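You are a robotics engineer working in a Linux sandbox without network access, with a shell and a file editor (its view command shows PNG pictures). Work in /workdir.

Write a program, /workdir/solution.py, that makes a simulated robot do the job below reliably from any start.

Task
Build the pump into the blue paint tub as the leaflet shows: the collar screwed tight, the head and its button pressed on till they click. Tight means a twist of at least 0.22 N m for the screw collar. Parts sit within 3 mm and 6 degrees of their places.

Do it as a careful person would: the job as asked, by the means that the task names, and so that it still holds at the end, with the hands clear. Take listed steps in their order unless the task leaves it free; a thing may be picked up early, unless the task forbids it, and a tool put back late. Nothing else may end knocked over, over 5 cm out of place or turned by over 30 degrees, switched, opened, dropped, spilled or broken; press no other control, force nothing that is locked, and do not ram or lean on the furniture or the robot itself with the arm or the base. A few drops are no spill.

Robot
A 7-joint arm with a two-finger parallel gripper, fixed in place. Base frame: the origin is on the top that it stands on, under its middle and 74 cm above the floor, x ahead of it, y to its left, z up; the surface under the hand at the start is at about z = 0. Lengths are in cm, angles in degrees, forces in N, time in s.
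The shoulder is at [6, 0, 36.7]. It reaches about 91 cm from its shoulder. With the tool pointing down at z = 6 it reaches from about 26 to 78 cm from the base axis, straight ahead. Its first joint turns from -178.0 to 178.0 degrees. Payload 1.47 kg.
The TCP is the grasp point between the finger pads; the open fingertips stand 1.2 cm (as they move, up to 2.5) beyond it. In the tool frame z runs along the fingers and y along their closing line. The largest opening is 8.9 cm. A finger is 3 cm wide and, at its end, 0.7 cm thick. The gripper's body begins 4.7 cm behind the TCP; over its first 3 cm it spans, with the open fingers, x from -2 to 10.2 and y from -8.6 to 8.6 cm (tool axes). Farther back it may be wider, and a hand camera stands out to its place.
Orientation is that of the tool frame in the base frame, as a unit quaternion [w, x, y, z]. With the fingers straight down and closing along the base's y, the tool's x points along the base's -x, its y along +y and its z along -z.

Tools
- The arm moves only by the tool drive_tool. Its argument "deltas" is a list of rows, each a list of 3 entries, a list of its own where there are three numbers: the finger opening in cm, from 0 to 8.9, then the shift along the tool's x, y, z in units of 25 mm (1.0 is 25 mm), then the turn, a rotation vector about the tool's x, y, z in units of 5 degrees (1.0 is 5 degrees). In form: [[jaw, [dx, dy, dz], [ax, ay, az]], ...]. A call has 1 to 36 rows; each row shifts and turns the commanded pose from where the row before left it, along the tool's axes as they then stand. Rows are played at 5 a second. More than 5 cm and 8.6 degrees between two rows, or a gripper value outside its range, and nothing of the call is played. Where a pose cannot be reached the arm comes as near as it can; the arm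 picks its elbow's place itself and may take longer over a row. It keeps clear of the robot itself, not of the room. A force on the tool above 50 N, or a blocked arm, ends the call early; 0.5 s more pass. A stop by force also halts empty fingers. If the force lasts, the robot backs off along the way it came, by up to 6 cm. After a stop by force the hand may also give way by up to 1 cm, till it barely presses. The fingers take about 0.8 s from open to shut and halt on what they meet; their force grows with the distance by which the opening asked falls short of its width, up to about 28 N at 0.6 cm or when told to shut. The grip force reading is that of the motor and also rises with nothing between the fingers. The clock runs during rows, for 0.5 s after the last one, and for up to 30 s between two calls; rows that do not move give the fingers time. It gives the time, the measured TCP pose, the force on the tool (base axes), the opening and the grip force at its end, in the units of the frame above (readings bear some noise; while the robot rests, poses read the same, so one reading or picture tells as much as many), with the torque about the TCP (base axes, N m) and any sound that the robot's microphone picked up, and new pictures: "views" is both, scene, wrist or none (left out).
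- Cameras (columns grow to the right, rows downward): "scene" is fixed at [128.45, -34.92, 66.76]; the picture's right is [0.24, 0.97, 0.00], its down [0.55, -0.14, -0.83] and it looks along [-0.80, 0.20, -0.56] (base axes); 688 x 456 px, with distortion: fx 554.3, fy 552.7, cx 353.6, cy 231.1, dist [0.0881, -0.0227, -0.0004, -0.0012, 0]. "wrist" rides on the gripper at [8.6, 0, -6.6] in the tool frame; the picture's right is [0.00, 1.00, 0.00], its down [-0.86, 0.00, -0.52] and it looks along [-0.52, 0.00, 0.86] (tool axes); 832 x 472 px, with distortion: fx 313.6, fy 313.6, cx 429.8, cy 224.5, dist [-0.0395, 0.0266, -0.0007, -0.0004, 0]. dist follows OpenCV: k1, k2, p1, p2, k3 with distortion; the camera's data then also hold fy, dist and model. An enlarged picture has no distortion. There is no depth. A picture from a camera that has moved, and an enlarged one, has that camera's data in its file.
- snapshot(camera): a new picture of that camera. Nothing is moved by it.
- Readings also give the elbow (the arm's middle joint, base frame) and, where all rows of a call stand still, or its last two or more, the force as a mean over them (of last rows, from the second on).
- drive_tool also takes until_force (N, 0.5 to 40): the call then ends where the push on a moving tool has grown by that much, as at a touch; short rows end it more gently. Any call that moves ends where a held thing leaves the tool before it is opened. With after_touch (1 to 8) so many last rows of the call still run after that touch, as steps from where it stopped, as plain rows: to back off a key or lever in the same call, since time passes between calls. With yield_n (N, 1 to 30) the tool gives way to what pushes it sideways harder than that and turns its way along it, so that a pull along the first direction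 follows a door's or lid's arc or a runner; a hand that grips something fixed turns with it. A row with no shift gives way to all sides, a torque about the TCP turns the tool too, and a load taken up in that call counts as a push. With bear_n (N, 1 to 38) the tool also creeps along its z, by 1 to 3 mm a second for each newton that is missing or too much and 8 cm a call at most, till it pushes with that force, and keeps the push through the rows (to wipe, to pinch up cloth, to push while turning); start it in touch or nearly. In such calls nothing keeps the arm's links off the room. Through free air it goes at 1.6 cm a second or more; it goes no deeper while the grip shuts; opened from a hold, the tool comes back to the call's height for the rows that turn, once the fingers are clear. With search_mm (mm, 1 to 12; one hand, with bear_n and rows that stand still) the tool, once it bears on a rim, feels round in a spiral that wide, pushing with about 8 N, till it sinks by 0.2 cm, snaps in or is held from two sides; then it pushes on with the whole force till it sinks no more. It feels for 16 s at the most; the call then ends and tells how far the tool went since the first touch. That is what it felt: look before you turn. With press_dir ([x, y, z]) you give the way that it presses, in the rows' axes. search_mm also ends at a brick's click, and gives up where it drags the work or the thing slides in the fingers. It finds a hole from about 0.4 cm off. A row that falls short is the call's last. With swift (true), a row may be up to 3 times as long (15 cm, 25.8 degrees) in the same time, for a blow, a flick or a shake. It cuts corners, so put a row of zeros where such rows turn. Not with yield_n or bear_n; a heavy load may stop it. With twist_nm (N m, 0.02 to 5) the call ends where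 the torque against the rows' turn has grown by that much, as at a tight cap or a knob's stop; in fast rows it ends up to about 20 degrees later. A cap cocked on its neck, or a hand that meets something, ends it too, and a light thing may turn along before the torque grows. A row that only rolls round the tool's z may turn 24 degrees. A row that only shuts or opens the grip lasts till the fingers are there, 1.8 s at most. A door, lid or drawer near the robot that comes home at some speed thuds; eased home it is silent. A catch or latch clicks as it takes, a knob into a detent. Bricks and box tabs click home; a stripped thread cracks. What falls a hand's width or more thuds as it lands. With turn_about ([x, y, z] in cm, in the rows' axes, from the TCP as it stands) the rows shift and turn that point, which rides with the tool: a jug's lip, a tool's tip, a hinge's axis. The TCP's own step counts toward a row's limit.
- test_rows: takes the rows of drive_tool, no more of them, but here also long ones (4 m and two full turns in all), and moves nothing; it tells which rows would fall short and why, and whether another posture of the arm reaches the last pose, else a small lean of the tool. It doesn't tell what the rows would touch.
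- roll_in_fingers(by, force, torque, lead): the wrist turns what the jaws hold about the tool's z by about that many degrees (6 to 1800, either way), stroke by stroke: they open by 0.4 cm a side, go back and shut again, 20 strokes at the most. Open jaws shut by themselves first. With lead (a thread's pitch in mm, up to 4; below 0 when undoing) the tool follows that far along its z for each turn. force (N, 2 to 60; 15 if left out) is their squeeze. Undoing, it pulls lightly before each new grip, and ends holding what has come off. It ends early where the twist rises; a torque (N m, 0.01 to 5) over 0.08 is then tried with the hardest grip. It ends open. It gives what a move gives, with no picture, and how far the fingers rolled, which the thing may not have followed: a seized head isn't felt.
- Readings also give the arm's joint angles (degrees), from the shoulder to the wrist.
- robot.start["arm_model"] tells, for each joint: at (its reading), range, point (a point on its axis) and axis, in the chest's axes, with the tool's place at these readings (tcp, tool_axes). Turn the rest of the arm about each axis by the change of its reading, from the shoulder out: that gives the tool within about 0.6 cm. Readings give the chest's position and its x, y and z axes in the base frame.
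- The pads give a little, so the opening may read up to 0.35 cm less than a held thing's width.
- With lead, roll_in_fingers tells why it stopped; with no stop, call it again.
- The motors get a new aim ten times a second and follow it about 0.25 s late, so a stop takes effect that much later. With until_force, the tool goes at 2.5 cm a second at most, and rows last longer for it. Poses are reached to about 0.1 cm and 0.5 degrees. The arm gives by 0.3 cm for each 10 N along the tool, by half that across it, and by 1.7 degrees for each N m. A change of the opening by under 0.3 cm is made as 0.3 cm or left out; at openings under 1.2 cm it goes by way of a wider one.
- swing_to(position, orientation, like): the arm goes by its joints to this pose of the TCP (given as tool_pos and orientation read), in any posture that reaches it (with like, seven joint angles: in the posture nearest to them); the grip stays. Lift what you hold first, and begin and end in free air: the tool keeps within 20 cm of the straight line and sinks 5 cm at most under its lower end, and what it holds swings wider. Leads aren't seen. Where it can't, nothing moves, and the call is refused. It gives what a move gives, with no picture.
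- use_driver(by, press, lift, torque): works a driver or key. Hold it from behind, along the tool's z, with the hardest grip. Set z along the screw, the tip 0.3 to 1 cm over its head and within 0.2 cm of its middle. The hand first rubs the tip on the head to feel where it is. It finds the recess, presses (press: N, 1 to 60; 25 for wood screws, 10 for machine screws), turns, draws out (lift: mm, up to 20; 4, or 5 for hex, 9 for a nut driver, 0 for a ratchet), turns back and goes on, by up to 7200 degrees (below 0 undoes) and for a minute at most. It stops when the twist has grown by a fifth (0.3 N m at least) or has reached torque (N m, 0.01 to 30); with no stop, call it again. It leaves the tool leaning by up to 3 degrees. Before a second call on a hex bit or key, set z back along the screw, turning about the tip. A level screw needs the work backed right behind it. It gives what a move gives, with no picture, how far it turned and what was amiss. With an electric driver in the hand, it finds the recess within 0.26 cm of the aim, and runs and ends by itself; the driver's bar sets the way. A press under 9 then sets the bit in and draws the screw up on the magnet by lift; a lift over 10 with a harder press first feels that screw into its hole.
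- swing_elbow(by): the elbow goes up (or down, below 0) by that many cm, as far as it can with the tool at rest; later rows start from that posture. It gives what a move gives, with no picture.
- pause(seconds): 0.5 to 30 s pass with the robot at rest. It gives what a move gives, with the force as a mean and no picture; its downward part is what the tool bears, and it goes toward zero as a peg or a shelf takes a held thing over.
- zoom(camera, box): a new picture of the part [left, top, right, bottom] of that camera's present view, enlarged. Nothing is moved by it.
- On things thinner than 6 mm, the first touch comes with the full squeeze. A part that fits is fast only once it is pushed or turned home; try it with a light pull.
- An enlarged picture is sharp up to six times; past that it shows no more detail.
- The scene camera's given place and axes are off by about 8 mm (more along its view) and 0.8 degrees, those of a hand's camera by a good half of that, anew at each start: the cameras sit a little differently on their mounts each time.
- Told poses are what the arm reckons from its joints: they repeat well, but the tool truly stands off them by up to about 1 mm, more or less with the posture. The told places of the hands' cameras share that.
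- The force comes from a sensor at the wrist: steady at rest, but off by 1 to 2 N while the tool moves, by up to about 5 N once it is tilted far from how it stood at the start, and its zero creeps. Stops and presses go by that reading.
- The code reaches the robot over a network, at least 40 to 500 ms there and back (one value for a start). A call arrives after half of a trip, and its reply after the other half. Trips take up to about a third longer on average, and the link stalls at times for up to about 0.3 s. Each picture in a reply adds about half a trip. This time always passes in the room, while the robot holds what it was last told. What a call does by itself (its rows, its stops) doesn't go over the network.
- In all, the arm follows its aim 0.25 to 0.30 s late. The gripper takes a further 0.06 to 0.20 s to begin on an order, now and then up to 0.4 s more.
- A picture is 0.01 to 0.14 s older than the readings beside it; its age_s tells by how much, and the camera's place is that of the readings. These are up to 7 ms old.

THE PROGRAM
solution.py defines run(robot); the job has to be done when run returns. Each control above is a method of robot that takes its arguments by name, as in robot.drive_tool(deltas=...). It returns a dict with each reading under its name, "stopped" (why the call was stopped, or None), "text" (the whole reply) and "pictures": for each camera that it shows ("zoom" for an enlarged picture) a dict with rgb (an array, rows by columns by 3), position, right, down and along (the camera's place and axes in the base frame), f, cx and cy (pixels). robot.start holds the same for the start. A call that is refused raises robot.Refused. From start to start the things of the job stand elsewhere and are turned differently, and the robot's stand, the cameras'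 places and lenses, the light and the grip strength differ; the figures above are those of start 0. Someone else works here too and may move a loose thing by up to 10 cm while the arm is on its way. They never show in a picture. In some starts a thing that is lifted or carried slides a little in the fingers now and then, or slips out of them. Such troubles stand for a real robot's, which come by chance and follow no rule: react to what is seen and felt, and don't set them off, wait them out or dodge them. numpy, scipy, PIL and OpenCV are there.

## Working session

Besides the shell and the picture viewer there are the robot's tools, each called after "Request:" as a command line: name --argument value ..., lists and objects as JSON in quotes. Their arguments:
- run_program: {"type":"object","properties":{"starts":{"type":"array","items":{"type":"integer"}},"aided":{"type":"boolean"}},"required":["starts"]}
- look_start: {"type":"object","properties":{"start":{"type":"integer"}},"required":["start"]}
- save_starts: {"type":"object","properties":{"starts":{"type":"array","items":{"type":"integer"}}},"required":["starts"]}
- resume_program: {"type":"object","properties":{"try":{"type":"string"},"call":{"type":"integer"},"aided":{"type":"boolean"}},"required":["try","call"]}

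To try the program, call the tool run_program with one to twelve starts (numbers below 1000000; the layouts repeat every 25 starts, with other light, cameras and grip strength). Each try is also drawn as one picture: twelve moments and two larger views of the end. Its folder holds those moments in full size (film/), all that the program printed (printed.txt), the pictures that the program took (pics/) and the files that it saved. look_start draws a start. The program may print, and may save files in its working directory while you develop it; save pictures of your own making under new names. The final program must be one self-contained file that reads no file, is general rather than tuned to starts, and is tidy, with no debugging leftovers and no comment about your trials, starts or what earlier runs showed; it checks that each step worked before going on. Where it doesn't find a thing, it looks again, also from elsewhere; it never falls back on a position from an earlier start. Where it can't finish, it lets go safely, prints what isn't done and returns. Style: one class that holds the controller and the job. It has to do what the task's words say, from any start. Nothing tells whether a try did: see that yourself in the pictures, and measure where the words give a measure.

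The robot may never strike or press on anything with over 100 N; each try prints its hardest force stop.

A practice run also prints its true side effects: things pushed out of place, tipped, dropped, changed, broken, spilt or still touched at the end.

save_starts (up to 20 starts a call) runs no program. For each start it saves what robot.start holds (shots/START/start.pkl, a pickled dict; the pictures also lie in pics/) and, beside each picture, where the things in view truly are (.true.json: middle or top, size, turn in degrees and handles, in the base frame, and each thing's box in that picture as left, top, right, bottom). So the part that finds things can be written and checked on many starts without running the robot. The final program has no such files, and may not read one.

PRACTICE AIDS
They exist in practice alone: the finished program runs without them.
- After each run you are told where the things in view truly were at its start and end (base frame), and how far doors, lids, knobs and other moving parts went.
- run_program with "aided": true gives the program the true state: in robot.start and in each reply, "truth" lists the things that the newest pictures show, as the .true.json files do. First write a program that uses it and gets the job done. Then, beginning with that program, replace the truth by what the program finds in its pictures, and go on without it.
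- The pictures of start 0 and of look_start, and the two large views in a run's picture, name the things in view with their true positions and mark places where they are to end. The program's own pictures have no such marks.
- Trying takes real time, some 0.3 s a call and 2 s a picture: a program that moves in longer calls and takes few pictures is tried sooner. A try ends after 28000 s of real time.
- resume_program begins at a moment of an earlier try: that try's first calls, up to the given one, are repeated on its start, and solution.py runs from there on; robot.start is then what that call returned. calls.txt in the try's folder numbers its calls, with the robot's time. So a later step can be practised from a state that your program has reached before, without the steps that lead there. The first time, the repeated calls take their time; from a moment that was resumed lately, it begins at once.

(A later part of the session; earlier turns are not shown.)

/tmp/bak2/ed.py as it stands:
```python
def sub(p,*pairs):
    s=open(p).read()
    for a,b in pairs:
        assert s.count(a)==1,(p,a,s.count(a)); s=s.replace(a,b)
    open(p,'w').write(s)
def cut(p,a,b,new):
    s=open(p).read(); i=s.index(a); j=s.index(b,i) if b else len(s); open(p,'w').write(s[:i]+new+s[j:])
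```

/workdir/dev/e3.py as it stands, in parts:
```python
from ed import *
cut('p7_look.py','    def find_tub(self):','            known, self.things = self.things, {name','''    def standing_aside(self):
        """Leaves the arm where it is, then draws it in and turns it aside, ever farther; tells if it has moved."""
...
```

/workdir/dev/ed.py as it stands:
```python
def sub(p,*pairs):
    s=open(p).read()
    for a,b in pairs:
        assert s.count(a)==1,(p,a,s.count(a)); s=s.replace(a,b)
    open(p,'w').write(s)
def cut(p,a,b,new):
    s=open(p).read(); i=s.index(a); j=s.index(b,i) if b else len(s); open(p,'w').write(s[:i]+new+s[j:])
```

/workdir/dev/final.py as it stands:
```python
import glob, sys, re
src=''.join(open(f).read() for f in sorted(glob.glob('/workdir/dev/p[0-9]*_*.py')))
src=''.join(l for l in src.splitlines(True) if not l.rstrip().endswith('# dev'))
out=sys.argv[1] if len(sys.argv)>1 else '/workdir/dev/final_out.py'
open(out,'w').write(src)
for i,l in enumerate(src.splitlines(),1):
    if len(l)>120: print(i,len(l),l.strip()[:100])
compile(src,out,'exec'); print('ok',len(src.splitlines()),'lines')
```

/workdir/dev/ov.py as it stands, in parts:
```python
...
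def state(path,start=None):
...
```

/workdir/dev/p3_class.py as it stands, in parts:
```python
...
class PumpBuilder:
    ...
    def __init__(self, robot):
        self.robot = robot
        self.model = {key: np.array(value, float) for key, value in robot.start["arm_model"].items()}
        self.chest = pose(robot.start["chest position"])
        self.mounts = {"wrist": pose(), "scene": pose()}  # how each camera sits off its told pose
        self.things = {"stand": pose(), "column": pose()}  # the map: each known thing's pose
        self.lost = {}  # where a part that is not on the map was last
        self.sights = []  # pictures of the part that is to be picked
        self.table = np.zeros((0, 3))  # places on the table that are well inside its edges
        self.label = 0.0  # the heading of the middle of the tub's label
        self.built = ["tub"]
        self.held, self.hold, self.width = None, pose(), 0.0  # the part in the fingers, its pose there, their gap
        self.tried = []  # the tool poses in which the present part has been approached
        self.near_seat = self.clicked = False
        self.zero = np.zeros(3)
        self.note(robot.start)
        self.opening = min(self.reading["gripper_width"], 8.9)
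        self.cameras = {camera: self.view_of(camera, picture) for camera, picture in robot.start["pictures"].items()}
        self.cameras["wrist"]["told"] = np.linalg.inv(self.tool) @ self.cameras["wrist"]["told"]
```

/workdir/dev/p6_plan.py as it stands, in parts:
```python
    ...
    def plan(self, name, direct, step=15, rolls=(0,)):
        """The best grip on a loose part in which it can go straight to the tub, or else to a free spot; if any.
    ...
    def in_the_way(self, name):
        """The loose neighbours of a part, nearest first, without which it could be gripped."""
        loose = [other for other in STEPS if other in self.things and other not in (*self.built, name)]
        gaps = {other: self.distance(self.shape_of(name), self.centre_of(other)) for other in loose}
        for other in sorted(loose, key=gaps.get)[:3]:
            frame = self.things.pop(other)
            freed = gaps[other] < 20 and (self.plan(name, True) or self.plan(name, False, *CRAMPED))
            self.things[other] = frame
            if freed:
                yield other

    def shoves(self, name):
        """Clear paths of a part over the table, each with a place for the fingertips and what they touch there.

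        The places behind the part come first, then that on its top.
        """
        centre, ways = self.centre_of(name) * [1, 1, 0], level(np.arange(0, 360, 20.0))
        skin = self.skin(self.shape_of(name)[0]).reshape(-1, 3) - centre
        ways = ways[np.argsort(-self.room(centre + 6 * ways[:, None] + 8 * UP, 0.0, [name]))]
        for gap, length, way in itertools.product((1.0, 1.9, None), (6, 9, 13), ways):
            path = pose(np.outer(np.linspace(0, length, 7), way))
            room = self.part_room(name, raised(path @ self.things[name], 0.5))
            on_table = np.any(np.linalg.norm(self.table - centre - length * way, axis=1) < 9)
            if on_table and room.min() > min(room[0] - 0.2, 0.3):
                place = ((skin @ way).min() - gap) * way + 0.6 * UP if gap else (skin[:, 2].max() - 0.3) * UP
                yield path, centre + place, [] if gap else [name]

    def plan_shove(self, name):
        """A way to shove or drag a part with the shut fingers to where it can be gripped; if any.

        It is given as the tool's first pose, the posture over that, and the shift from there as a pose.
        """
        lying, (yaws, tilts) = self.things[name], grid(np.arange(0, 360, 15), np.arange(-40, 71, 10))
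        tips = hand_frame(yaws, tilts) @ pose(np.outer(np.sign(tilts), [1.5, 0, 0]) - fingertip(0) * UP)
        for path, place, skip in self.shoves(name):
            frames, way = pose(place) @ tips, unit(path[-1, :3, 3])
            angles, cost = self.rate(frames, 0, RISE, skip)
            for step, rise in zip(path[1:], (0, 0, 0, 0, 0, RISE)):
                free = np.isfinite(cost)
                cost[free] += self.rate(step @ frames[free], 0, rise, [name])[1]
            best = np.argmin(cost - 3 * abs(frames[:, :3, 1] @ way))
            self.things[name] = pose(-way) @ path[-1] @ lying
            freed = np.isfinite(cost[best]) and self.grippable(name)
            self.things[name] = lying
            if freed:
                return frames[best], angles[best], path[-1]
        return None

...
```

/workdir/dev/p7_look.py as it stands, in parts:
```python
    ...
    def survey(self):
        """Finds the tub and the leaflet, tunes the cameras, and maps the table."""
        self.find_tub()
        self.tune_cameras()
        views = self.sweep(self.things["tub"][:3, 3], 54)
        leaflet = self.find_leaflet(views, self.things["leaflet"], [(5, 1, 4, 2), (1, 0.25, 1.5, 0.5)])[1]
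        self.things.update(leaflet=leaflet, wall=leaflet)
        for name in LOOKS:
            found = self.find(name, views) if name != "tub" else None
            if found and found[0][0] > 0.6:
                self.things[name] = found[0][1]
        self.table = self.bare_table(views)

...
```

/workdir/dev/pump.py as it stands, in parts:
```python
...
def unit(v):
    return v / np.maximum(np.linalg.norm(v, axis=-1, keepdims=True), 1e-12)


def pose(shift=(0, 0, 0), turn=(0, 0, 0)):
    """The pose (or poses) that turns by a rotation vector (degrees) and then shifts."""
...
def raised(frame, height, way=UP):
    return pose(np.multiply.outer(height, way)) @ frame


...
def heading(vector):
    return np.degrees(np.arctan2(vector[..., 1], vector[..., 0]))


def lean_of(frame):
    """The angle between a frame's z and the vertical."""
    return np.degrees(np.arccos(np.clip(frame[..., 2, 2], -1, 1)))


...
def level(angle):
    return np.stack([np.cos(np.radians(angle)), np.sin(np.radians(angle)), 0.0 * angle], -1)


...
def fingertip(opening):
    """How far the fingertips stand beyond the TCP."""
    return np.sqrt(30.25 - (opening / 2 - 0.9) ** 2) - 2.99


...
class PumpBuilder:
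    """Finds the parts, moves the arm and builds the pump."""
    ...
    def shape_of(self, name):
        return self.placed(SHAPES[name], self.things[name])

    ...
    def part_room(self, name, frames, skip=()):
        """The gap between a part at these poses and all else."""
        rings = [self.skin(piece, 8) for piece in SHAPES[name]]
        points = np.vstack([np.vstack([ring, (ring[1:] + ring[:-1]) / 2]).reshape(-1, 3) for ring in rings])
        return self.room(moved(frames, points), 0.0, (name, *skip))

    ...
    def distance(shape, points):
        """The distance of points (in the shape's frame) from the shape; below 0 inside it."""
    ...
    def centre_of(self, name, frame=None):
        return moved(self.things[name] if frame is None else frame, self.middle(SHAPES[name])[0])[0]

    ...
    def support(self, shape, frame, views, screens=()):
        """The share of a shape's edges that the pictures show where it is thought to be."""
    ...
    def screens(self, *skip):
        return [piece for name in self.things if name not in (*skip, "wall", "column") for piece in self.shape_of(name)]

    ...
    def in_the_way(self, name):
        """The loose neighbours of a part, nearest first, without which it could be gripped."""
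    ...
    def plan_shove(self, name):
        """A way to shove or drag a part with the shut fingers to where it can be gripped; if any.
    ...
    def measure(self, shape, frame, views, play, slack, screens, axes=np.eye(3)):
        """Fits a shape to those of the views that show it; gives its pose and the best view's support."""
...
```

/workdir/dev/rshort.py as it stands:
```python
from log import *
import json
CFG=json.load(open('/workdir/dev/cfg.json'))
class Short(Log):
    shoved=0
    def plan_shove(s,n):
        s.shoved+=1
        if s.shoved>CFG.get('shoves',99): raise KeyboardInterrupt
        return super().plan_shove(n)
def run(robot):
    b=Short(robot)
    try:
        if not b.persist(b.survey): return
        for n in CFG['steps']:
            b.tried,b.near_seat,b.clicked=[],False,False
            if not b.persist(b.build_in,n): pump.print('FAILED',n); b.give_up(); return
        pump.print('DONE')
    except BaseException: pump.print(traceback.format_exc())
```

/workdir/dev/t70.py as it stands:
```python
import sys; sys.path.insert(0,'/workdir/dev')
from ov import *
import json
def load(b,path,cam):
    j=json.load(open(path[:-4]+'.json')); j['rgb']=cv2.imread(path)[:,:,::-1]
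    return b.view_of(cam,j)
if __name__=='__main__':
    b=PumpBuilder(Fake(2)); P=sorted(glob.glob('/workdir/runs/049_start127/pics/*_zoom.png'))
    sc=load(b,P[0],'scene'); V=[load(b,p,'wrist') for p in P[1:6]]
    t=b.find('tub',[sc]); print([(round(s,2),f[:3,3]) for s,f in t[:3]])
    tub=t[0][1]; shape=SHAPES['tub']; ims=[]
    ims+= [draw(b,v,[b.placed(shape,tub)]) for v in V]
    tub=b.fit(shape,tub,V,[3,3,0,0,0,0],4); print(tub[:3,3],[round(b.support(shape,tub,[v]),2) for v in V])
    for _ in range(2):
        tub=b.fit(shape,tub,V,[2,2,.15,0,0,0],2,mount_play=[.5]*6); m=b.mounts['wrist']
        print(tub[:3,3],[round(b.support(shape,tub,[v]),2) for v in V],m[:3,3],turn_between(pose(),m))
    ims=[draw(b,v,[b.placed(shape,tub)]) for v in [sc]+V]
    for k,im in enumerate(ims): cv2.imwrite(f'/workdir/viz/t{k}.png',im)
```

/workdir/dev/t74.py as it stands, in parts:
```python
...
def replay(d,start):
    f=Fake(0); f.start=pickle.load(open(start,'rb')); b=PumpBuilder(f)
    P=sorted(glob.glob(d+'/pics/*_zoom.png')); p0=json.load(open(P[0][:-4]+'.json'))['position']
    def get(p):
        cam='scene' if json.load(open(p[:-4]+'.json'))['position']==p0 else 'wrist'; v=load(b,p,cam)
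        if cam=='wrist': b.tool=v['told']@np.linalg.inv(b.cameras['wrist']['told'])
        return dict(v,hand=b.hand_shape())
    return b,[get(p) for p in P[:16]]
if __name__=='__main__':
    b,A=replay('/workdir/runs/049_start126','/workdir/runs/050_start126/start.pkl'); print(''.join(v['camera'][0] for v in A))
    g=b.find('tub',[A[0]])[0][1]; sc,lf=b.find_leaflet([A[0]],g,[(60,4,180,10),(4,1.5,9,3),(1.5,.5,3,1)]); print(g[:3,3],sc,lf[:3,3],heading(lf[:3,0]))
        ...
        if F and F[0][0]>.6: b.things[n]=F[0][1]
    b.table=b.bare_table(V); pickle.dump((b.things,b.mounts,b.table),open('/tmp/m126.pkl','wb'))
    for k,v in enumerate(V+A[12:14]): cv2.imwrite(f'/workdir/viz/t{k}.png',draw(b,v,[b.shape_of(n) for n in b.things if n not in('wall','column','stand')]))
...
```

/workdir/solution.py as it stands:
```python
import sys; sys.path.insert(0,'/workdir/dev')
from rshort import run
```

View /workdir/viz/a.png

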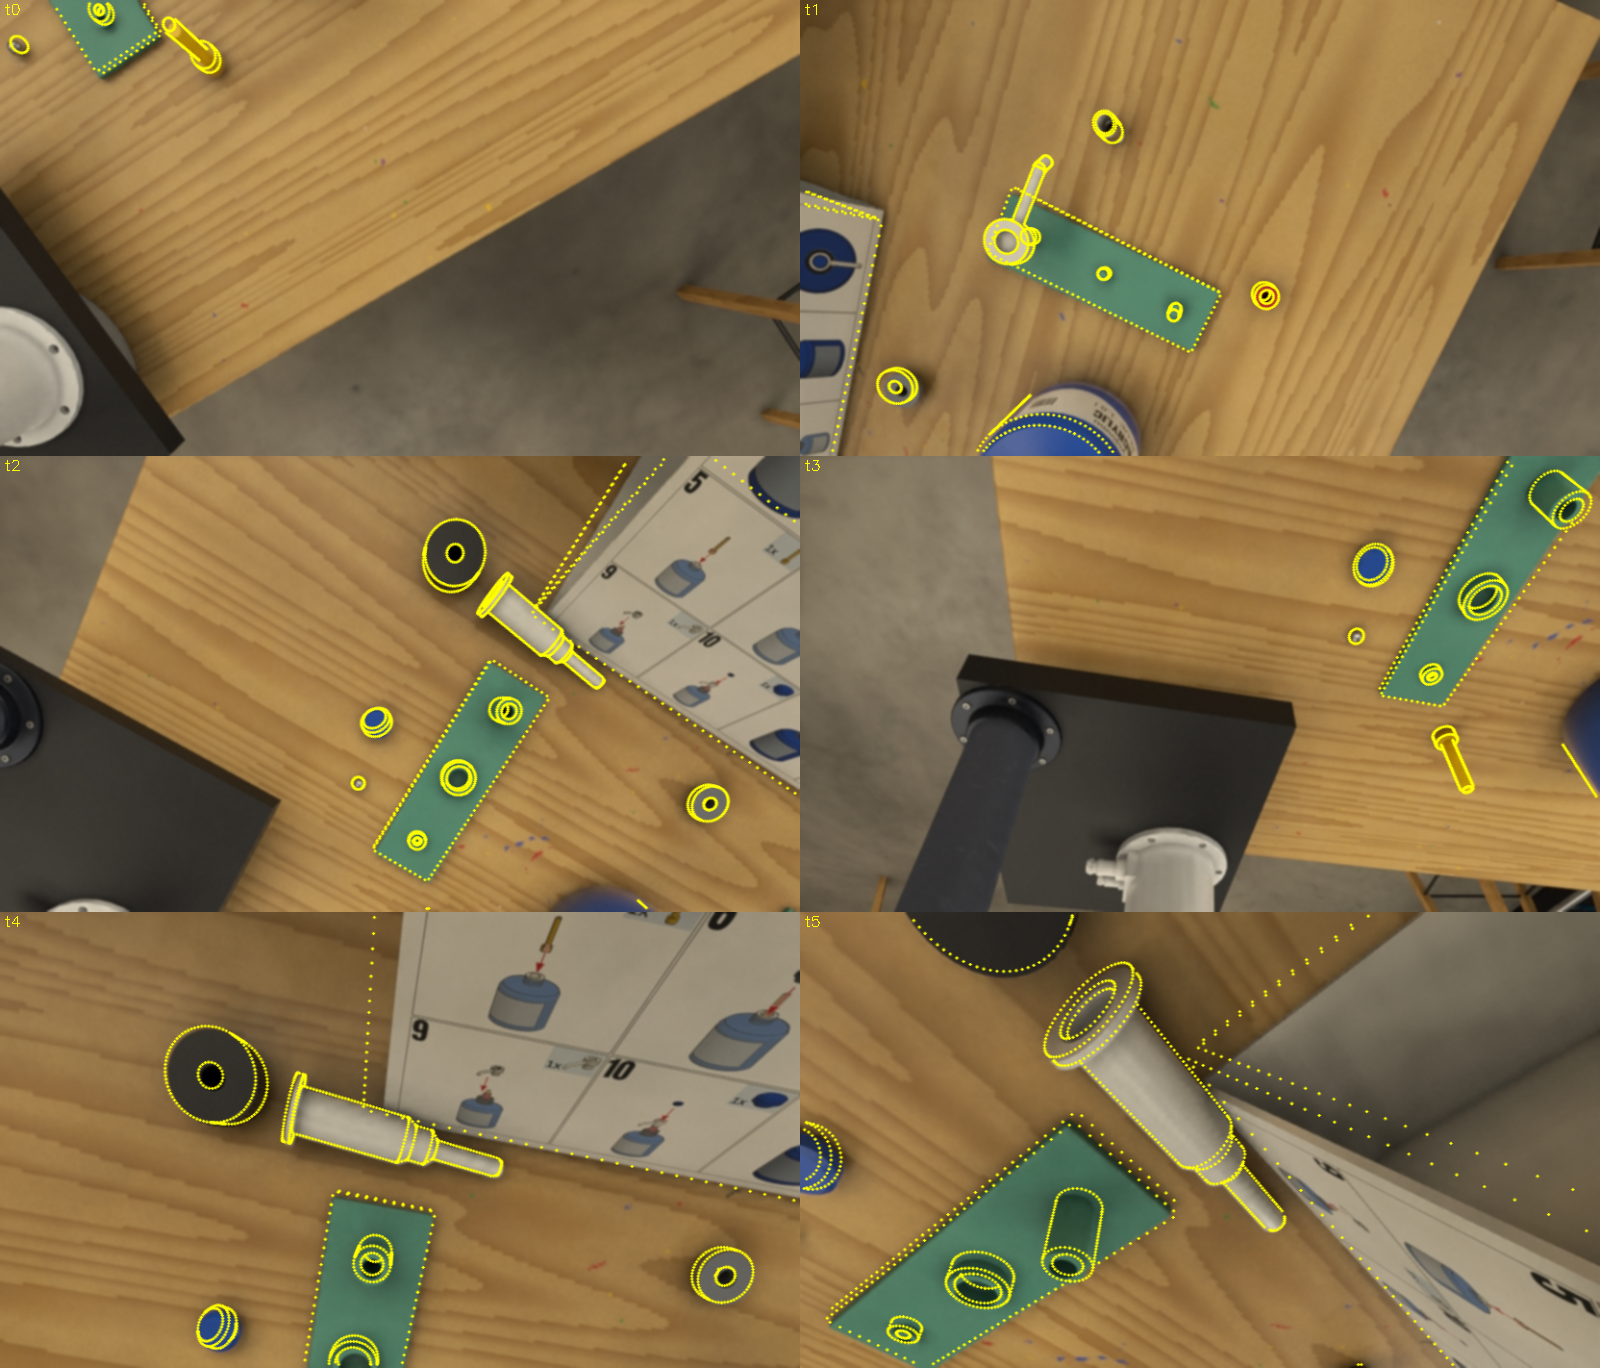

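```bash
cd /workdir/dev && cat > t75.py <<'E'
from t70 import *
PumpBuilder.report=lambda *a:0
R=[];seen=set()
for p in sorted(glob.glob('/workdir/runs/*/v001_survey.pkl'),reverse=True):
    d=os.path.dirname(p); k=d.split('start')[1]
    if k in seen or not os.path.exists(d+'/start.pkl'): continue
    seen.add(k); b,V,T=state(p)
    if 'leaflet' not in T: continue
    t=pose(np.array(T['leaflet']['centre'])*[1,1,0],(0,0,T['leaflet']['yaw']))
    def e(f): d=np.linalg.inv(t)@f; return np.r_[d[:2,3],heading(d[:3,0])]
    f0=b.things['leaflet']; row=[int(k),*e(f0)]
    for slack in (0,1.5):
        f=f0
        for _ in range(2): f=b.fit(SHAPES['leaflet'],f,V,[1,1,0,0,0,1.5],slack,b.screens('leaflet'))
        row+=[*e(f),b.support(SHAPES['leaflet'],f,V,b.screens('leaflet'))]
    R.append(row)
R=np.array(R); print(len(R)); print(np.median(R[:,1:],0)); print(R[:,1:].std(0)); print(abs(R[:,1:]).max(0))
print(R[np.argsort(-np.abs(R[:,[1,2,4,5,8,9]]).max(1))[:14]])
E
OMP_NUM_THREADS=1 python t75.py; cat > t76.py <<'E'
from t74 import *
b,A=replay('/workdir/runs/049_start126','/workdir/runs/050_start126/start.pkl')
b.things,b.mounts,b.table=pickle.load(open('/tmp/m126.pkl','rb'))
print(b.centre_of('barrel'),list(b.in_the_way('barrel')))
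t=time.time(); r=b.plan_shove('barrel'); print(r[0][:3,3]+r[0][:3,2]*fingertip(0),180-lean_of(r[0]),r[2][:3,3],time.time()-t)
E
OMP_NUM_THREADS=1 python t76.py
```

```text
91
[-0.   -0.03 -0.   -0.02  0.02  0.09  0.57  0.01  0.01  0.11  0.6 ]
[0.67 0.24 0.55 0.59 0.24 0.46 0.16 0.17 0.19 0.36 0.11]
[2.06 0.83 1.5  1.84 0.8  1.67 0.8  0.62 0.83 1.03 0.81]
[[ 28.     2.06  -0.1   -0.     1.84  -0.06  -0.09   0.36   0.03  -0.05  -0.11   0.69]
 [ 79.     1.93   0.1    0.     1.8    0.09   0.12   0.2    0.01   0.08   0.11   0.69]
 [ 63.     1.85  -0.12   0.5    1.77  -0.16   0.32   0.22   0.01  -0.14   0.21   0.52]
 [ 74.    -1.79   0.46   1.    -1.51   0.58   0.89   0.32  -0.29   0.58   0.99   0.57]
 [ 54.    -1.69  -0.02  -0.5   -1.56   0.01  -0.17   0.23   0.19  -0.05   0.02   0.65]
 [ 56.     1.69   0.29   0.     1.48   0.3   -0.01   0.23   0.03   0.14  -0.06   0.42]
 [ 59.     1.64   0.19   0.     1.27   0.1    0.45   0.27   0.04  -0.02  -0.13   0.7 ]
 [ 43.    -1.49   0.02  -0.5   -1.34   0.07   0.25   0.27   0.03   0.07   0.21   0.6 ]
 [ 78.    -1.23  -0.01   0.    -1.2    0.04   0.29   0.38  -0.24   0.05   0.28   0.74]
 [107.     0.97  -0.48  -0.5    1.18  -0.47  -0.51   0.24   0.22  -0.27   0.51   0.44]
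 [ 84.     1.17  -0.23   0.     1.16  -0.07  -0.04   0.39   0.04  -0.07  -0.07   0.81]
 [ 52.    -0.86   0.1   -0.5   -1.08   0.14  -0.42   0.24  -0.24   0.09  -0.25   0.65]
 [ 40.    -1.01   0.12   0.    -1.07   0.18   0.13   0.32   0.09   0.18   0.11   0.73]
 [ 93.    -0.94  -0.16  -0.    -0.92  -0.14   0.14   0.32   0.05  -0.14   0.16   0.63]]
[28.27 46.84  1.55] []
[28.85 47.84  4.96] 39.99999999999997 [ 4.6  -3.86  0.  ] 5.80064582824707
```

```bash
cd /workdir/dev && cat > e4.py <<'E'
from ed import *
sub('p7_look.py',('''        self.things.update(leaflet=leaflet, wall=leaflet)
        for name in LOOKS:
''','''        for slack in (1.5, 1.5):
            leaflet = self.fit(SHAPES["leaflet"], leaflet, views, [1, 1, 0, 0, 0, 1.5], slack, self.screens("leaflet"))
        self.things.update(leaflet=leaflet, wall=leaflet)
        for name in LOOKS:
'''))
cut('p6_plan.py','        centre, ways = self.centre_of(name) * [1, 1, 0], level','    def plan_shove','''        def off_part(way, gap):
            line = self.centre_of(name) + np.outer(np.arange(0, 12, 0.05), way)
            return line[np.flatnonzero(self.distance(self.shape_of(name), line) < gap).max(initial=0)]

        centre, ways = self.centre_of(name) * [1, 1, 0], level(np.arange(0, 360, 20.0))
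        ways = ways[np.argsort(-self.room(centre + 6 * ways[:, None] + 8 * UP, 0.0, [name]))]
        for gap, length, way in itertools.product((1.0, 1.9, None), (6, 9, 13), ways):
            path = pose(np.outer(np.linspace(0, length, 7), way))
            room = self.part_room(name, raised(path @ self.things[name], 0.5))
            on_table = np.any(np.linalg.norm(self.table - centre - length * way, axis=1) < 9)
            place = off_part(-way, gap) * [1, 1, 0] + 0.6 * UP if gap else off_part(UP, 3) - 3.3 * UP
            fresh = all(np.linalg.norm(place - start) > 0.8 or way @ unit(shift) < 0.9 for start, shift in self.shoved)
            if on_table and fresh and room.min() > min(room[0] - 0.2, 0.3):
                yield path, place, [] if gap else [name]

''')
sub('p6_plan.py',('''            if freed:
                return frames[best]''','''            if freed:
                self.shoved.append((place, way))
                return frames[best]'''),('way @ unit(shift) < 0.9 for start, shift in self.shoved','way @ old_way < 0.9 for start, old_way in self.shoved'))
sub('p3_class.py',('''        self.near_seat = self.clicked = False
''','''        self.shoved = []  # where the fingertips have begun a shove, and its way
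        self.near_seat = self.clicked = False
'''))
E
python e4.py && OMP_NUM_THREADS=1 python - <<'E'
import sys; sys.path.insert(0,'/workdir/dev')
from t74 import *
b,A=replay('/workdir/runs/049_start126','/workdir/runs/050_start126/start.pkl')
b.things,b.mounts,b.table=pickle.load(open('/tmp/m126.pkl','rb'))
for _ in range(4):
    t=time.time(); r=b.plan_shove('barrel'); print(b.shoved[-1],r and (180-lean_of(r[0]),r[2][:3,3]),time.time()-t)
f=b.things['leaflet']
for _ in range(2): f=b.fit(SHAPES['leaflet'],f,A[7:11],[1,1,0,0,0,1.5],1.5,b.screens('leaflet')); print(f[:3,3])
b.things.update(leaflet=f,wall=f); print(b.plan('barrel',True) is not None)
E
```

```text
(array([28.27, 46.84,  2.85]), array([ 0.77, -0.64,  0.  ])) (np.float64(39.99999999999997), array([ 4.6 , -3.86,  0.  ])) 5.643569469451904
(array([28.27, 46.84,  2.85]), array([ 0.77, -0.64,  0.  ])) None 1.7026047706604004
(array([28.27, 46.84,  2.85]), array([ 0.77, -0.64,  0.  ])) None 1.7200379371643066
(array([28.27, 46.84,  2.85]), array([ 0.77, -0.64,  0.  ])) None 1.7376651763916016
[47.75 56.99 -0.  ]
[47.75 57.4  -0.  ]
True
```

```bash
cd /workdir/dev && cat > t77.py <<'E'
from t74 import *
R=[];seen=set()
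def variants(b,V,t,k):
    def e(f): d=np.linalg.inv(t)@f; return np.r_[d[:2,3],heading(d[:3,0])]
    f0=b.things['leaflet']; S=SHAPES['leaflet']; sc=b.screens('leaflet'); row=[k]; P=[1,1,0,0,0,1.5]
    f=f0
    for _ in range(2): f=b.fit(S,f,V,P,1.5,sc)
    row+=[*e(f)]
    C=[b.measure(S,f0@pose((x,0,0)),V[:0]+V,P,0,sc) if 0 else b.fit(S,f0@pose((x,0,0)),V,P,0,sc) for x in np.arange(-2.4,2.5,.4)]
    f=max(C,key=lambda f:b.support(S,f,V,sc)); row+=[*e(f)]
    C=[b.fit(S,f0,V,[1,.1,0,0,0,.3],1.5,sc)]; C+=[b.fit(S,C[0],V,[1,.1,0,0,0,.3],1.,sc)]; f=b.fit(S,C[1],V,P,0,sc); row+=[*e(f)]
    return row
b,A=replay('/workdir/runs/049_start126','/workdir/runs/050_start126/start.pkl')
b.things,b.mounts,b.table=pickle.load(open('/tmp/m126.pkl','rb'))
for n in list(b.things):
    if n in STEPS or n in RACKS: b.things.pop(n)
t0=time.time(); R.append(variants(b,A[7:11],pose((48,57.7,0)),-126)); print(R[0],time.time()-t0)
for p in sorted(glob.glob('/workdir/runs/*/v001_survey.pkl'),reverse=True):
    d=os.path.dirname(p); k=d.split('start')[1]
    if k in seen or not os.path.exists(d+'/start.pkl'): continue
    seen.add(k); b,V,T=state(p)
    if 'leaflet' not in T: continue
    for n in list(b.things):
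        if n in STEPS or n in RACKS: b.things.pop(n)
    R.append(variants(b,V,pose(np.array(T['leaflet']['centre'])*[1,1,0],(0,0,T['leaflet']['yaw'])),int(k)))
R=np.array(R); print(len(R)); print(R[:,1:].std(0)); print(abs(R[:,1:]).max(0))
print(R[np.argsort(-np.abs(R[:,[1,2,4,5,7,8]]).max(1))[:10]])
E
OMP_NUM_THREADS=1 timeout 575 python t77.py
```

```text
[-126, np.float64(-0.2564424110811174), np.float64(-0.23848519720947792), np.float64(0.006890605324279044), np.float64(-0.2204459163424275), np.float64(-0.07930330610084724), np.float64(-0.40477909952923696), np.float64(-0.24954143191285993), np.float64(-0.31180417851522435), np.float64(0.1501691446053338)] 3.2732808589935303
92
[0.17 0.19 0.36 0.18 0.24 0.43 0.18 0.22 0.41]
[0.62 0.83 1.03 0.62 0.83 1.41 0.61 0.84 1.07]
[[ 82.     0.62  -0.83  -1.03   0.62  -0.83  -1.17   0.61  -0.84  -1.07]
 [ 60.     0.06   0.31   0.06  -0.04   0.68   1.07  -0.04   0.67   1.07]
 [ 36.     0.3   -0.51  -0.38   0.35  -0.66  -0.87   0.3   -0.51  -0.38]
 [ 77.     0.25  -0.12   0.74   0.48  -0.61  -0.85   0.46  -0.33  -0.98]
 [ 74.    -0.29   0.58   0.99  -0.29   0.58   0.98  -0.29   0.58   1.  ]
 [120.    -0.33  -0.13   0.06   0.55  -0.13  -0.11  -0.33  -0.13   0.06]
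 [104.     0.22  -0.52  -0.21   0.22  -0.53  -0.25   0.22  -0.53  -0.25]
 [107.     0.22  -0.27   0.51   0.26  -0.46  -0.47   0.29  -0.46  -0.48]
 [ 75.     0.22   0.16  -0.51   0.17   0.43  -1.41   0.22   0.17  -0.54]
 [ 29.    -0.32   0.4    0.56  -0.32   0.4    0.55  -0.32   0.4    0.56]]
```

```bash
cd /workdir/dev && python - <<'E'
from ed import *
sub('rshort.py',("        for n in CFG['steps']:","        if 'leaflet' in CFG: b.things['leaflet']=b.things['wall']=pose(CFG['leaflet'])\n        for n in CFG['steps']:"))
E
echo '{"steps":["barrel"],"shoves":4,"leaflet":[46.7,57.7,0]}' > cfg.json
```

```text
(no output)
```

Request:
run_program --starts '[126]' --aided true

```text
start 126: the program ran to its end; ended at 91 s after 46 calls; force stops 0; side effects: none; picture: runs/051_start126/film.png
truly, at the start (base frame, cm): blue paint tub middle [51.9, 22.8, 7.5], turned 56.0 degrees; pump barrel middle [28.4, 46.8, 1.5], turned 85.0 degrees; pump spring middle [83.7, 28.6, 2.0], turned 119.0 degrees; pump piston middle [34.3, 15.5, 4.3], turned -106.0 degrees; guide bush middle [51.8, 41.9, 1.0], turned 155.0 degrees; lock sleeve middle [74.2, 9.3, 1.3], turned -153.0 degrees; screw collar middle [16.7, 48.5, 1.5], turned -4.0 degrees; pump head middle [74.3, 33.2, 5.6], turned 85.0 degrees; blue button middle [18.0, 31.8, 0.9], turned 52.0 degrees; well rack middle [28.0, 31.0, 2.4], turned 0.0 degrees; peg rack middle [70.5, 25.5, 2.7], turned -5.0 degrees; leaflet middle [48.0, 57.7, 13.3], turned 0.0 degrees
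truly, at the end (base frame, cm): blue paint tub middle [51.9, 22.8, 7.5], turned 56.0 degrees; pump barrel middle [28.4, 46.8, 1.5], turned 85.0 degrees; valve ball middle [19.4, 25.3, 0.7], turned -131.0 degrees; pump spring middle [83.7, 28.6, 2.0], turned 119.0 degrees; pump piston middle [34.3, 15.5, 4.3], turned -106.0 degrees; guide bush middle [51.8, 41.9, 1.0], turned 155.0 degrees; lock sleeve middle [74.2, 9.3, 1.3], turned -153.0 degrees; screw collar middle [16.7, 48.5, 1.5], turned -4.0 degrees; pump head middle [74.3, 33.2, 5.6], turned 85.0 degrees; blue button middle [18.0, 31.8, 0.9], turned 52.0 degrees; leaflet middle [48.0, 57.7, 13.3], turned 0.0 degrees; well rack middle [28.0, 31.0, 2.4], turned 0.0 degrees
[46|91|116|v8] Traceback (most recent call last):
  File "/workdir/dev/rshort.py", line 17, in run
    if not b.persist(b.build_in,n): pump.print('FAILED',n); b.give_up(); return
           ~~~~~~~~~^^^^^^^^^^^^^^
  File "/workdir/dev/pump.py", line 1901, in persist
    step(*arguments)
    ~~~~^^^^^^^^^^^^
  File "/workdir/dev/log.py", line 86, in build_in
                                                                                                                                                   ~~~~~~~~~~~~~~~~^^^
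  File "/workdir/dev/pump.py", line 1883, in build_in
    self.fetch(name)
    ~~~~~~~~~~^^^^^^
  File "/workdir/dev/pump.py", line 1853, in fetch
    self.make_room(name)
    ~~~~~~~~~~~~~~^^^^^^
  File "/workdir/dev/pump.py", line 1860, in make_room
    shove = self.plan_shove(name)
  File "/workdir/dev/rshort.py", line 7, in plan_shove
    s.shoved+=1
TypeError: 'int' object is not iterable
```

```bash
cd /workdir && grep -vE 'stack|entry' runs/051_start126/log.txt | cut -c1-170
```

```text
[19|24|22|v1] tuned [0.79 0.89 0.89 0.89 0.32 0.31]
[20|24|26|v1] tuned [0.78 0.78 0.76 0.77]
[39|52|87|v1] survey 6 views; mounts [-0.14 -0.37  0.35  0.19  0.01 -0.23] [-0.18  0.05 -0.4  -0.21  0.46 -0.93]
    tub err [ 0.06 -0.09  0.  ] lean 0/0
[39|52|87|v2] == barrel 262 253
[46|91|113|v3] locate barrel 1.26 ['0.85@85', '0.84@85', '0.22@89'] [35.31 46.08  0.85] err [ 0.02 -0.08 -0.01] lean 85/85
   plan barrel direct  NONE 0.1s
   plan barrel REGRASP  NONE 0.2s
   plan barrel direct cramped NONE 0.5s
   plan barrel REGRASP cramped NONE 0.6s
   plan barrel direct  NONE 0.1s
   plan barrel REGRASP cramped NONE 0.5s
   plan barrel direct  NONE 0.2s
   plan barrel REGRASP cramped NONE 0.5s
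   plan barrel direct  NONE 0.1s
   plan barrel REGRASP cramped NONE 0.5s
[46|91|116|v8] !! Traceback (most recent call last):
  File "/workdir/dev/rshort.py", line 17, in run
    if not b.persist(b.build_in,n): pump.print('FAILED',n); b.give_up(); return
           ~~~~~~~~~^^^^^^^^^^^^^^
  File "/workdir/dev/pump.py", line 1901, in persist
    step(*arguments)
    ~~~~^^^^^^^^^^^^
  File "/workdir/dev/log.py", line 86, in build_in
                                                                                                                                                   ~~~~~~~~~~~~~~~~^^^
  File "/workdir/dev/pump.py", line 1883, in build_in
    self.fetch(name)
    ~~~~~~~~~~^^^^^^
  File "/workdir/dev/pump.py", line 1853, in fetch
    self.make_room(name)
    ~~~~~~~~~~~~~~^^^^^^
  File "/workdir/dev/pump.py", line 1860, in make_room
    shove = self.plan_shove(name)
  File "/workdir/dev/rshort.py", line 7, in plan_shove
    s.shoved+=1
TypeError: 'int' object is not iterable
```

```bash
cd /workdir/dev && sed -i 's/shoved/nshoves/g' rshort.py
```

```text
(no output)
```

Request:
run_program --starts '[126]' --aided true

```text
start 126: the program ran to its end; ended at 180 s after 105 calls; force stops 0; side effects: none; picture: runs/052_start126/film.png
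truly, at the start (base frame, cm): blue paint tub middle [51.9, 22.8, 7.5], turned 56.0 degrees; pump barrel middle [28.4, 46.8, 1.5], turned 85.0 degrees; pump spring middle [83.7, 28.6, 2.0], turned 119.0 degrees; pump piston middle [34.3, 15.5, 4.3], turned -106.0 degrees; guide bush middle [51.8, 41.9, 1.0], turned 155.0 degrees; lock sleeve middle [74.2, 9.3, 1.3], turned -153.0 degrees; screw collar middle [16.7, 48.5, 1.5], turned -4.0 degrees; pump head middle [74.3, 33.2, 5.6], turned 85.0 degrees; blue button middle [18.0, 31.8, 0.9], turned 52.0 degrees; well rack middle [28.0, 31.0, 2.4], turned 0.0 degrees; peg rack middle [70.5, 25.5, 2.7], turned -5.0 degrees; leaflet middle [48.0, 57.7, 13.3], turned 0.0 degrees
truly, at the end (base frame, cm): blue paint tub middle [51.9, 22.8, 7.5], turned 56.0 degrees; pump barrel middle [52.0, 22.8, 8.5], turned 143.0 degrees; valve ball middle [19.4, 25.3, 0.7], turned -131.0 degrees; pump spring middle [83.7, 28.6, 2.0], turned 119.0 degrees; pump piston middle [34.3, 15.5, 4.3], turned -106.0 degrees; guide bush middle [51.8, 41.9, 1.0], turned 155.0 degrees; lock sleeve middle [74.2, 9.3, 1.3], turned -153.0 degrees; screw collar middle [16.7, 48.5, 1.5], turned -4.0 degrees; pump head middle [74.3, 33.2, 5.6], turned 85.0 degrees; blue button middle [18.0, 31.8, 0.9], turned 52.0 degrees; peg rack middle [70.5, 25.5, 2.7], turned -5.0 degrees; well rack middle [28.0, 31.0, 2.4], turned 0.0 degrees; leaflet middle [48.0, 57.7, 13.3], turned 0.0 degrees
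[105|180|205|v14] DONE
```

```bash
cd /workdir && grep -vE 'stack|entry|NONE' runs/052_start126/log.txt | cut -c1-170 | head -40
```

```text
[19|24|24|v1] tuned [0.79 0.89 0.88 0.88 0.33 0.31]
[20|24|28|v1] tuned [0.78 0.78 0.77 0.77]
[39|50|87|v1] survey 6 views; mounts [-0.12 -0.36  0.37  0.24  0.05 -0.58] [-0.17  0.05 -0.4  -0.21  0.47 -0.93]
    tub err [ 0.07 -0.08  0.01] lean 0/0
[39|50|87|v2] == barrel 262 145
[46|90|115|v3] locate barrel 1.24 ['0.86@84', '0.86@84', '0.33@83'] [35.32 46.11  0.84] err [ 0.03 -0.08  0.02] lean 84/85
   SHOVE barrel (array([28.22, 46.36,  5.7 ]), 'tilt 40', array([ 4.6 , -3.86])) 6s
[64|129|156|v9] locate barrel 1.22 ['0.79@85', '0.79@85', '0.24@87'] [35.79 45.34  0.87] err [ 0.07 -0.1   0.02] lean 85/85
   plan barrel direct cramped lean 70 [ 0.23  1.78 11.61] 0.7s
[69|139|164|v11] pick barrel sup 0.88 d 0.05 err [ 0.08 -0.06  0.03] lean 85/85 tool lean 16
[86|160|184|v12] held barrel sup ['0.94', '0.67'] err [-0.1  -0.17 -0.01] lean 0/0 slid [0.02 0.06 0.2 ] [ 0. -0.  0.] | tub err [ 0.07 -0.08  0.01] lean 0/0
 19.80/3 19.58/1 19.44/0   lowered z 5.84 want 5.79 [-0.2  0.5  0.2] None
[105|180|205|v13] seated barrel 0.88/0.91 [-0.23 -0.33  1.5 ] err [-0.17 -0.28 -0.05] lean 1/0
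[105|180|205|v14] !! DONE
```

```bash
cd /workdir && python dev/final.py && cp dev/final_out.py dev/final_v6.py && printf "import sys; sys.path.insert(0,'/workdir/dev')\nfrom log import run\n" > solution.py && cat > dev/chk.py <<'E'
"""Summary of a batch of logged runs: troubles and end state."""
import sys,glob,re,pickle,numpy as np
for d in sorted(glob.glob('/workdir/runs/%s_*'%sys.argv[1])):
    L=open(d+'/log.txt').read().splitlines(); print('==',d.split('_')[-1])
    for l in L:
        if re.search(r'!!|MOVED|REFUSED|NOWAY|STOPPED|NOT SEATED|SHOVE|CUTOFF|MISSING',l) or re.search(r'spout sup',l) and abs(float(l.split('off ')[1].split()[0]))>2.5: print('  ',l.strip()[:130])
E
df -h /workdir | tail -1
```

```text
ok 1913 lines
/dev/vda        252G   14G   69G  17% /
```

Request:
run_program --starts '[128,129,130,131,132,133,134,135]' --aided true

```text
start 128: the program ran to its end; ended at 893 s after 636 calls; force stops 0; side effects: none; picture: runs/053_start128/film.png
truly, at the start (base frame, cm): blue paint tub middle [47.8, 21.1, 7.5], turned -173.0 degrees; pump barrel middle [19.8, 46.3, 1.5], turned 157.0 degrees; valve ball middle [57.7, 36.7, 0.7], turned 91.0 degrees; pump spring middle [71.0, 43.7, 2.0], turned 7.0 degrees; pump piston middle [33.4, 13.9, 4.3], turned 43.0 degrees; guide bush middle [70.4, 14.0, 1.0], turned 1.0 degrees; lock sleeve middle [62.5, 43.9, 1.3], turned -82.0 degrees; screw collar middle [42.8, 36.7, 1.5], turned -1.0 degrees; pump head middle [70.4, 37.0, 5.6], turned 86.0 degrees; blue button middle [51.0, 37.2, 0.9], turned 157.0 degrees; well rack middle [28.0, 31.0, 2.4], turned 0.0 degrees; leaflet middle [48.0, 57.7, 13.3], turned 0.0 degrees; peg rack middle [66.7, 29.2, 2.7], turned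 -4.0 degrees
truly, at the end (base frame, cm): blue paint tub middle [47.8, 20.9, 7.5], turned -179.0 degrees; lock sleeve middle [47.8, 20.8, 17.9], turned -112.0 degrees; screw collar middle [47.8, 20.9, 15.1], turned -177.0 degrees; pump head middle [47.9, 23.9, 21.3], turned 179.0 degrees; blue button middle [47.8, 20.8, 23.4], turned 173.0 degrees; well rack middle [28.0, 31.0, 2.4], turned 0.0 degrees; leaflet middle [48.0, 57.7, 13.3], turned 0.0 degrees; peg rack middle [66.6, 29.3, 2.7], turned -4.0 degrees
[60|114|245|v6] setback: the arm was stopped on its way (the held thing left the tool; the commanded pose is now the measured one)
[330|438|621|v42] setback: the fingers met something over the collar
[636|893|1518|v70] DONE

start 129: the program ran to its end; ended at 1107 s after 765 calls; force stops 0; side effects: none; picture: runs/053_start129/film.png
truly, at the start (base frame, cm): blue paint tub middle [42.3, 31.6, 7.5], turned -7.0 degrees; pump barrel middle [29.7, 32.1, 1.5], turned -178.0 degrees; valve ball middle [12.5, 30.1, 0.7], turned 166.0 degrees; pump spring middle [53.2, 21.8, 2.0], turned 41.0 degrees; pump piston middle [29.5, 15.4, 4.3], turned -104.0 degrees; guide bush middle [43.7, 19.8, 1.0], turned -93.0 degrees; lock sleeve middle [76.1, 23.4, 1.3], turned 138.0 degrees; screw collar middle [10.6, 36.0, 1.5], turned -159.0 degrees; pump head middle [70.1, 34.2, 5.6], turned 93.0 degrees; blue button middle [33.0, 43.0, 0.9], turned -143.0 degrees
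truly, at the end (base frame, cm): blue paint tub middle [42.3, 31.6, 7.5], turned -7.0 degrees; pump barrel middle [42.4, 31.6, 8.5], turned 50.0 degrees; pump piston middle [42.3, 31.6, 16.8], turned -179.0 degrees; guide bush middle [42.4, 31.6, 15.2], turned -71.0 degrees; lock sleeve middle [76.1, 23.4, 1.3], turned 138.0 degrees; screw collar middle [23.7, 38.7, 3.5], turned 166.0 degrees; pump head middle [70.1, 34.2, 5.6], turned 93.0 degrees; blue button middle [33.0, 43.0, 0.9], turned -143.0 degrees; well rack middle [23.0, 31.0, 2.4], turned 0.0 degrees; leaflet middle [43.0, 57.7, 13.3], turned 0.0 degrees
[289|385|568|v36] setback: the arm was stopped on its way (the held thing left the tool; the commanded pose is now the measured one)
[370|504|674|v42] setback: the collar was not found
[448|627|797|v47] setback: the collar was not found
[526|743|916|v52] setback: the collar was not found
[605|860|1028|v57] setback: the collar was not found
[682|973|1134|v62] setback: the collar was not found
[763|1102|1260|v69] setback: the collar is no longer where it was
[764|1107|1263|v69] ['the collar is not built in', 'the sleeve is not built in', 'the head is not built in', 'the button is not built in']

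start 130: the program ran to its end; ended at 802 s after 571 calls; force stops 0; side effects: none; picture: runs/053_start130/film.png
truly, at the start (base frame, cm): blue paint tub middle [30.1, 31.4, 7.5], turned -178.0 degrees; pump barrel middle [13.9, 38.8, 1.5], turned 158.0 degrees; valve ball middle [33.4, 43.9, 0.7], turned 0.0 degrees; pump spring middle [41.6, 44.4, 2.0], turned 107.0 degrees; pump piston middle [19.6, 71.5, 4.3], turned -135.0 degrees; guide bush middle [31.2, 7.6, 1.0], turned 80.0 degrees; lock sleeve middle [26.0, -3.5, 1.3], turned 139.0 degrees; screw collar middle [14.0, 62.2, 1.5], turned -62.0 degrees; pump head middle [38.7, 14.7, 5.6], turned 4.0 degrees; blue button middle [37.2, 48.8, 0.9], turned -3.0 degrees; peg rack middle [30.5, 17.4, 2.7], turned -86.0 degrees; leaflet middle [56.6, 38.7, 13.3], turned -89.0 degrees; well rack middle [31.0, 57.0, 2.4], turned -90.0 degrees
truly, at the end (base frame, cm): blue paint tub middle [30.0, 31.4, 7.5], turned 179.0 degrees; lock sleeve middle [30.0, 31.4, 17.9], turned 94.0 degrees; screw collar middle [30.0, 31.4, 15.1], turned 136.0 degrees; pump head middle [30.1, 34.5, 21.3], turned 179.0 degrees; blue button middle [30.0, 31.4, 23.4], turned 147.0 degrees; peg rack middle [30.5, 17.4, 2.7], turned -86.0 degrees; well rack middle [31.0, 57.0, 2.4], turned -90.0 degrees; leaflet middle [56.6, 38.7, 13.3], turned -89.0 degrees
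[570|802|1421|v61] DONE

start 131: the program ran to its end; ended at 892 s after 654 calls; force stops 0; side effects: none; picture: runs/053_start131/film.png
truly, at the start (base frame, cm): blue paint tub middle [53.6, 15.9, 7.5], turned 153.0 degrees; pump barrel middle [46.9, 40.1, 1.5], turned 69.0 degrees; valve ball middle [38.7, 3.0, 0.7], turned -45.0 degrees; pump spring middle [57.2, 32.9, 2.0], turned -49.0 degrees; pump piston middle [21.5, 39.8, 4.3], turned -50.0 degrees; guide bush middle [39.7, 31.2, 1.0], turned -39.0 degrees; lock sleeve middle [65.4, 2.7, 1.3], turned 118.0 degrees; screw collar middle [9.8, 24.4, 1.5], turned -160.0 degrees; pump head middle [78.3, 37.5, 5.6], turned 71.0 degrees; blue button middle [35.7, 14.7, 0.9], turned 94.0 degrees
truly, at the end (base frame, cm): blue paint tub middle [53.5, 16.0, 7.5], turned 147.0 degrees; lock sleeve middle [53.6, 16.0, 17.9], turned 103.0 degrees; screw collar middle [53.5, 16.0, 15.1], turned 85.0 degrees; pump head middle [55.4, 18.6, 21.3], turned 147.0 degrees; blue button middle [53.6, 16.0, 23.4], turned 40.0 degrees; peg rack middle [72.7, 31.1, 2.7], turned -19.0 degrees; well rack middle [28.0, 31.0, 2.4], turned 0.0 degrees; leaflet middle [44.6, 57.3, 13.3], turned 0.0 degrees
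[278|361|566|v37] setback: the collar is not between the fingers as it should be
[653|892|1497|v69] DONE

start 132: the program ran to its end; ended at 929 s after 596 calls; force stops 0; side effects: none; picture: runs/053_start132/film.png
truly, at the start (base frame, cm): blue paint tub middle [41.1, 12.5, 7.5], turned 84.0 degrees; pump barrel middle [35.8, 31.0, 1.5], turned 9.0 degrees; valve ball middle [24.7, 32.1, 0.7], turned 91.0 degrees; pump spring middle [52.6, 16.7, 2.0], turned 103.0 degrees; pump piston middle [8.9, 43.0, 4.3], turned -109.0 degrees; guide bush middle [67.6, 23.6, 1.0], turned 59.0 degrees; lock sleeve middle [71.4, 32.0, 1.3], turned -164.0 degrees; screw collar middle [2.0, 36.1, 1.5], turned 74.0 degrees; pump head middle [61.2, 39.0, 5.6], turned 90.0 degrees; blue button middle [24.9, 20.6, 0.9], turned 88.0 degrees; leaflet middle [41.3, 55.2, 13.3], turned -1.0 degrees; well rack middle [18.0, 31.0, 2.4], turned 0.0 degrees
truly, at the end (base frame, cm): blue paint tub middle [41.0, 12.6, 7.5], turned 79.0 degrees; lock sleeve middle [41.1, 12.6, 17.9], turned 135.0 degrees; screw collar middle [41.0, 12.6, 15.1], turned 125.0 degrees; pump head middle [44.3, 12.0, 21.3], turned 79.0 degrees; blue button middle [41.2, 12.6, 23.4], turned -2.0 degrees
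[502|804|1286|v56] setback: the button is not between the fingers as it should be
[595|928|1510|v64] DONE

start 133: the program ran to its end; ended at 757 s after 575 calls; force stops 0; side effects: none; picture: runs/053_start133/film.png
truly, at the start (base frame, cm): blue paint tub middle [57.1, -16.8, 7.5], turned 38.0 degrees; pump barrel middle [37.3, -5.3, 2.3], turned -10.0 degrees; valve ball middle [27.6, 3.1, 0.7], turned -41.0 degrees; pump spring middle [70.3, -25.2, 2.8], turned 26.0 degrees; pump piston middle [35.0, 16.6, 4.3], turned 88.0 degrees; guide bush middle [73.2, -36.5, 1.0], turned -25.0 degrees; lock sleeve middle [61.1, -5.1, 1.3], turned 73.0 degrees; screw collar middle [40.9, -14.7, 1.5], turned -37.0 degrees; pump head middle [76.2, -23.2, 5.6], turned 47.0 degrees; blue button middle [54.2, -0.6, 0.9], turned 57.0 degrees; well rack middle [41.7, 2.1, 2.4], turned -45.0 degrees; leaflet middle [75.5, 4.7, 13.3], turned -43.0 degrees
truly, at the end (base frame, cm): blue paint tub middle [57.2, -16.8, 7.5], turned 35.0 degrees; lock sleeve middle [57.3, -17.0, 17.9], turned -100.0 degrees; screw collar middle [57.2, -16.8, 15.1], turned 100.0 degrees; pump head middle [59.0, -19.6, 21.3], turned 34.0 degrees; blue button middle [57.3, -16.9, 23.4], turned 147.0 degrees; peg rack middle [68.4, -26.8, 2.7], turned -44.0 degrees; leaflet middle [75.5, 4.7, 13.3], turned -43.0 degrees; well rack middle [41.7, 2.1, 2.4], turned -45.0 degrees
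[575|757|1385|v61] DONE

start 134: the program ran to its end; ended at 1069 s after 791 calls; force stops 0; side effects: none; picture: runs/053_start134/film.png
truly, at the start (base frame, cm): blue paint tub middle [41.6, 36.3, 7.5], turned 148.0 degrees; pump barrel middle [39.0, 14.1, 1.5], turned 176.0 degrees; valve ball middle [39.9, 22.4, 0.7], turned 171.0 degrees; pump spring middle [56.4, 31.3, 2.0], turned -19.0 degrees; pump piston middle [12.2, 45.4, 4.3], turned 16.0 degrees; guide bush middle [75.1, 31.0, 1.0], turned -169.0 degrees; lock sleeve middle [85.6, 14.7, 1.3], turned -59.0 degrees; screw collar middle [31.3, 17.6, 1.5], turned -92.0 degrees; pump head middle [67.3, 39.3, 5.6], turned 94.0 degrees; blue button middle [7.9, 40.2, 0.9], turned 50.0 degrees; well rack middle [23.0, 31.0, 2.4], turned 0.0 degrees; leaflet middle [43.0, 57.7, 13.3], turned 0.0 degrees
truly, at the end (base frame, cm): blue paint tub middle [41.6, 36.3, 7.5], turned 148.0 degrees; lock sleeve middle [41.6, 36.2, 17.9], turned -121.0 degrees; screw collar middle [41.6, 36.3, 15.1], turned 21.0 degrees; pump head middle [43.3, 38.8, 21.3], turned 147.0 degrees; blue button middle [41.6, 36.2, 23.4], turned -69.0 degrees; leaflet middle [43.0, 57.7, 13.3], turned 0.0 degrees; well rack middle [23.0, 31.0, 2.4], turned 0.0 degrees
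[143|210|373|v18] setback: the spring is no longer where it was
[328|427|750|v24] setback: the spring did not go in
[788|1068|1827|v71] DONE

start 135: the program ran to its end; ended at 917 s after 565 calls; force stops 0; side effects: none; picture: runs/053_start135/film.png
truly, at the start (base frame, cm): blue paint tub middle [54.3, -12.0, 7.5], turned -45.0 degrees; pump barrel middle [26.8, -9.9, 1.8], turned 142.0 degrees; valve ball middle [29.3, 5.8, 0.7], turned -9.0 degrees; pump spring middle [76.1, -17.6, 2.0], turned -104.0 degrees; pump piston middle [40.0, -17.4, 4.3], turned -93.0 degrees; guide bush middle [71.1, -29.8, 1.0], turned 74.0 degrees; lock sleeve middle [50.7, -36.0, 1.3], turned -136.0 degrees; screw collar middle [40.9, -6.9, 1.5], turned -45.0 degrees; pump head middle [69.6, -21.7, 5.6], turned 47.0 degrees; blue button middle [17.9, -9.1, 0.9], turned -76.0 degrees; leaflet middle [60.5, 9.2, 13.3], turned -45.0 degrees; well rack middle [34.6, 2.1, 2.4], turned -45.0 degrees
truly, at the end (base frame, cm): blue paint tub middle [54.3, -11.9, 7.5], turned -50.0 degrees; lock sleeve middle [54.2, -11.8, 17.9], turned 120.0 degrees; screw collar middle [54.3, -11.9, 15.1], turned 1.0 degrees; pump head middle [51.8, -13.8, 21.3], turned -51.0 degrees; blue button middle [54.2, -11.8, 23.4], turned -167.0 degrees; leaflet middle [60.5, 9.2, 13.3], turned -45.0 degrees; well rack middle [34.6, 2.1, 2.4], turned -45.0 degrees; peg rack middle [61.8, -25.4, 2.7], turned -43.0 degrees
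[564|917|1537|v60] DONE
```

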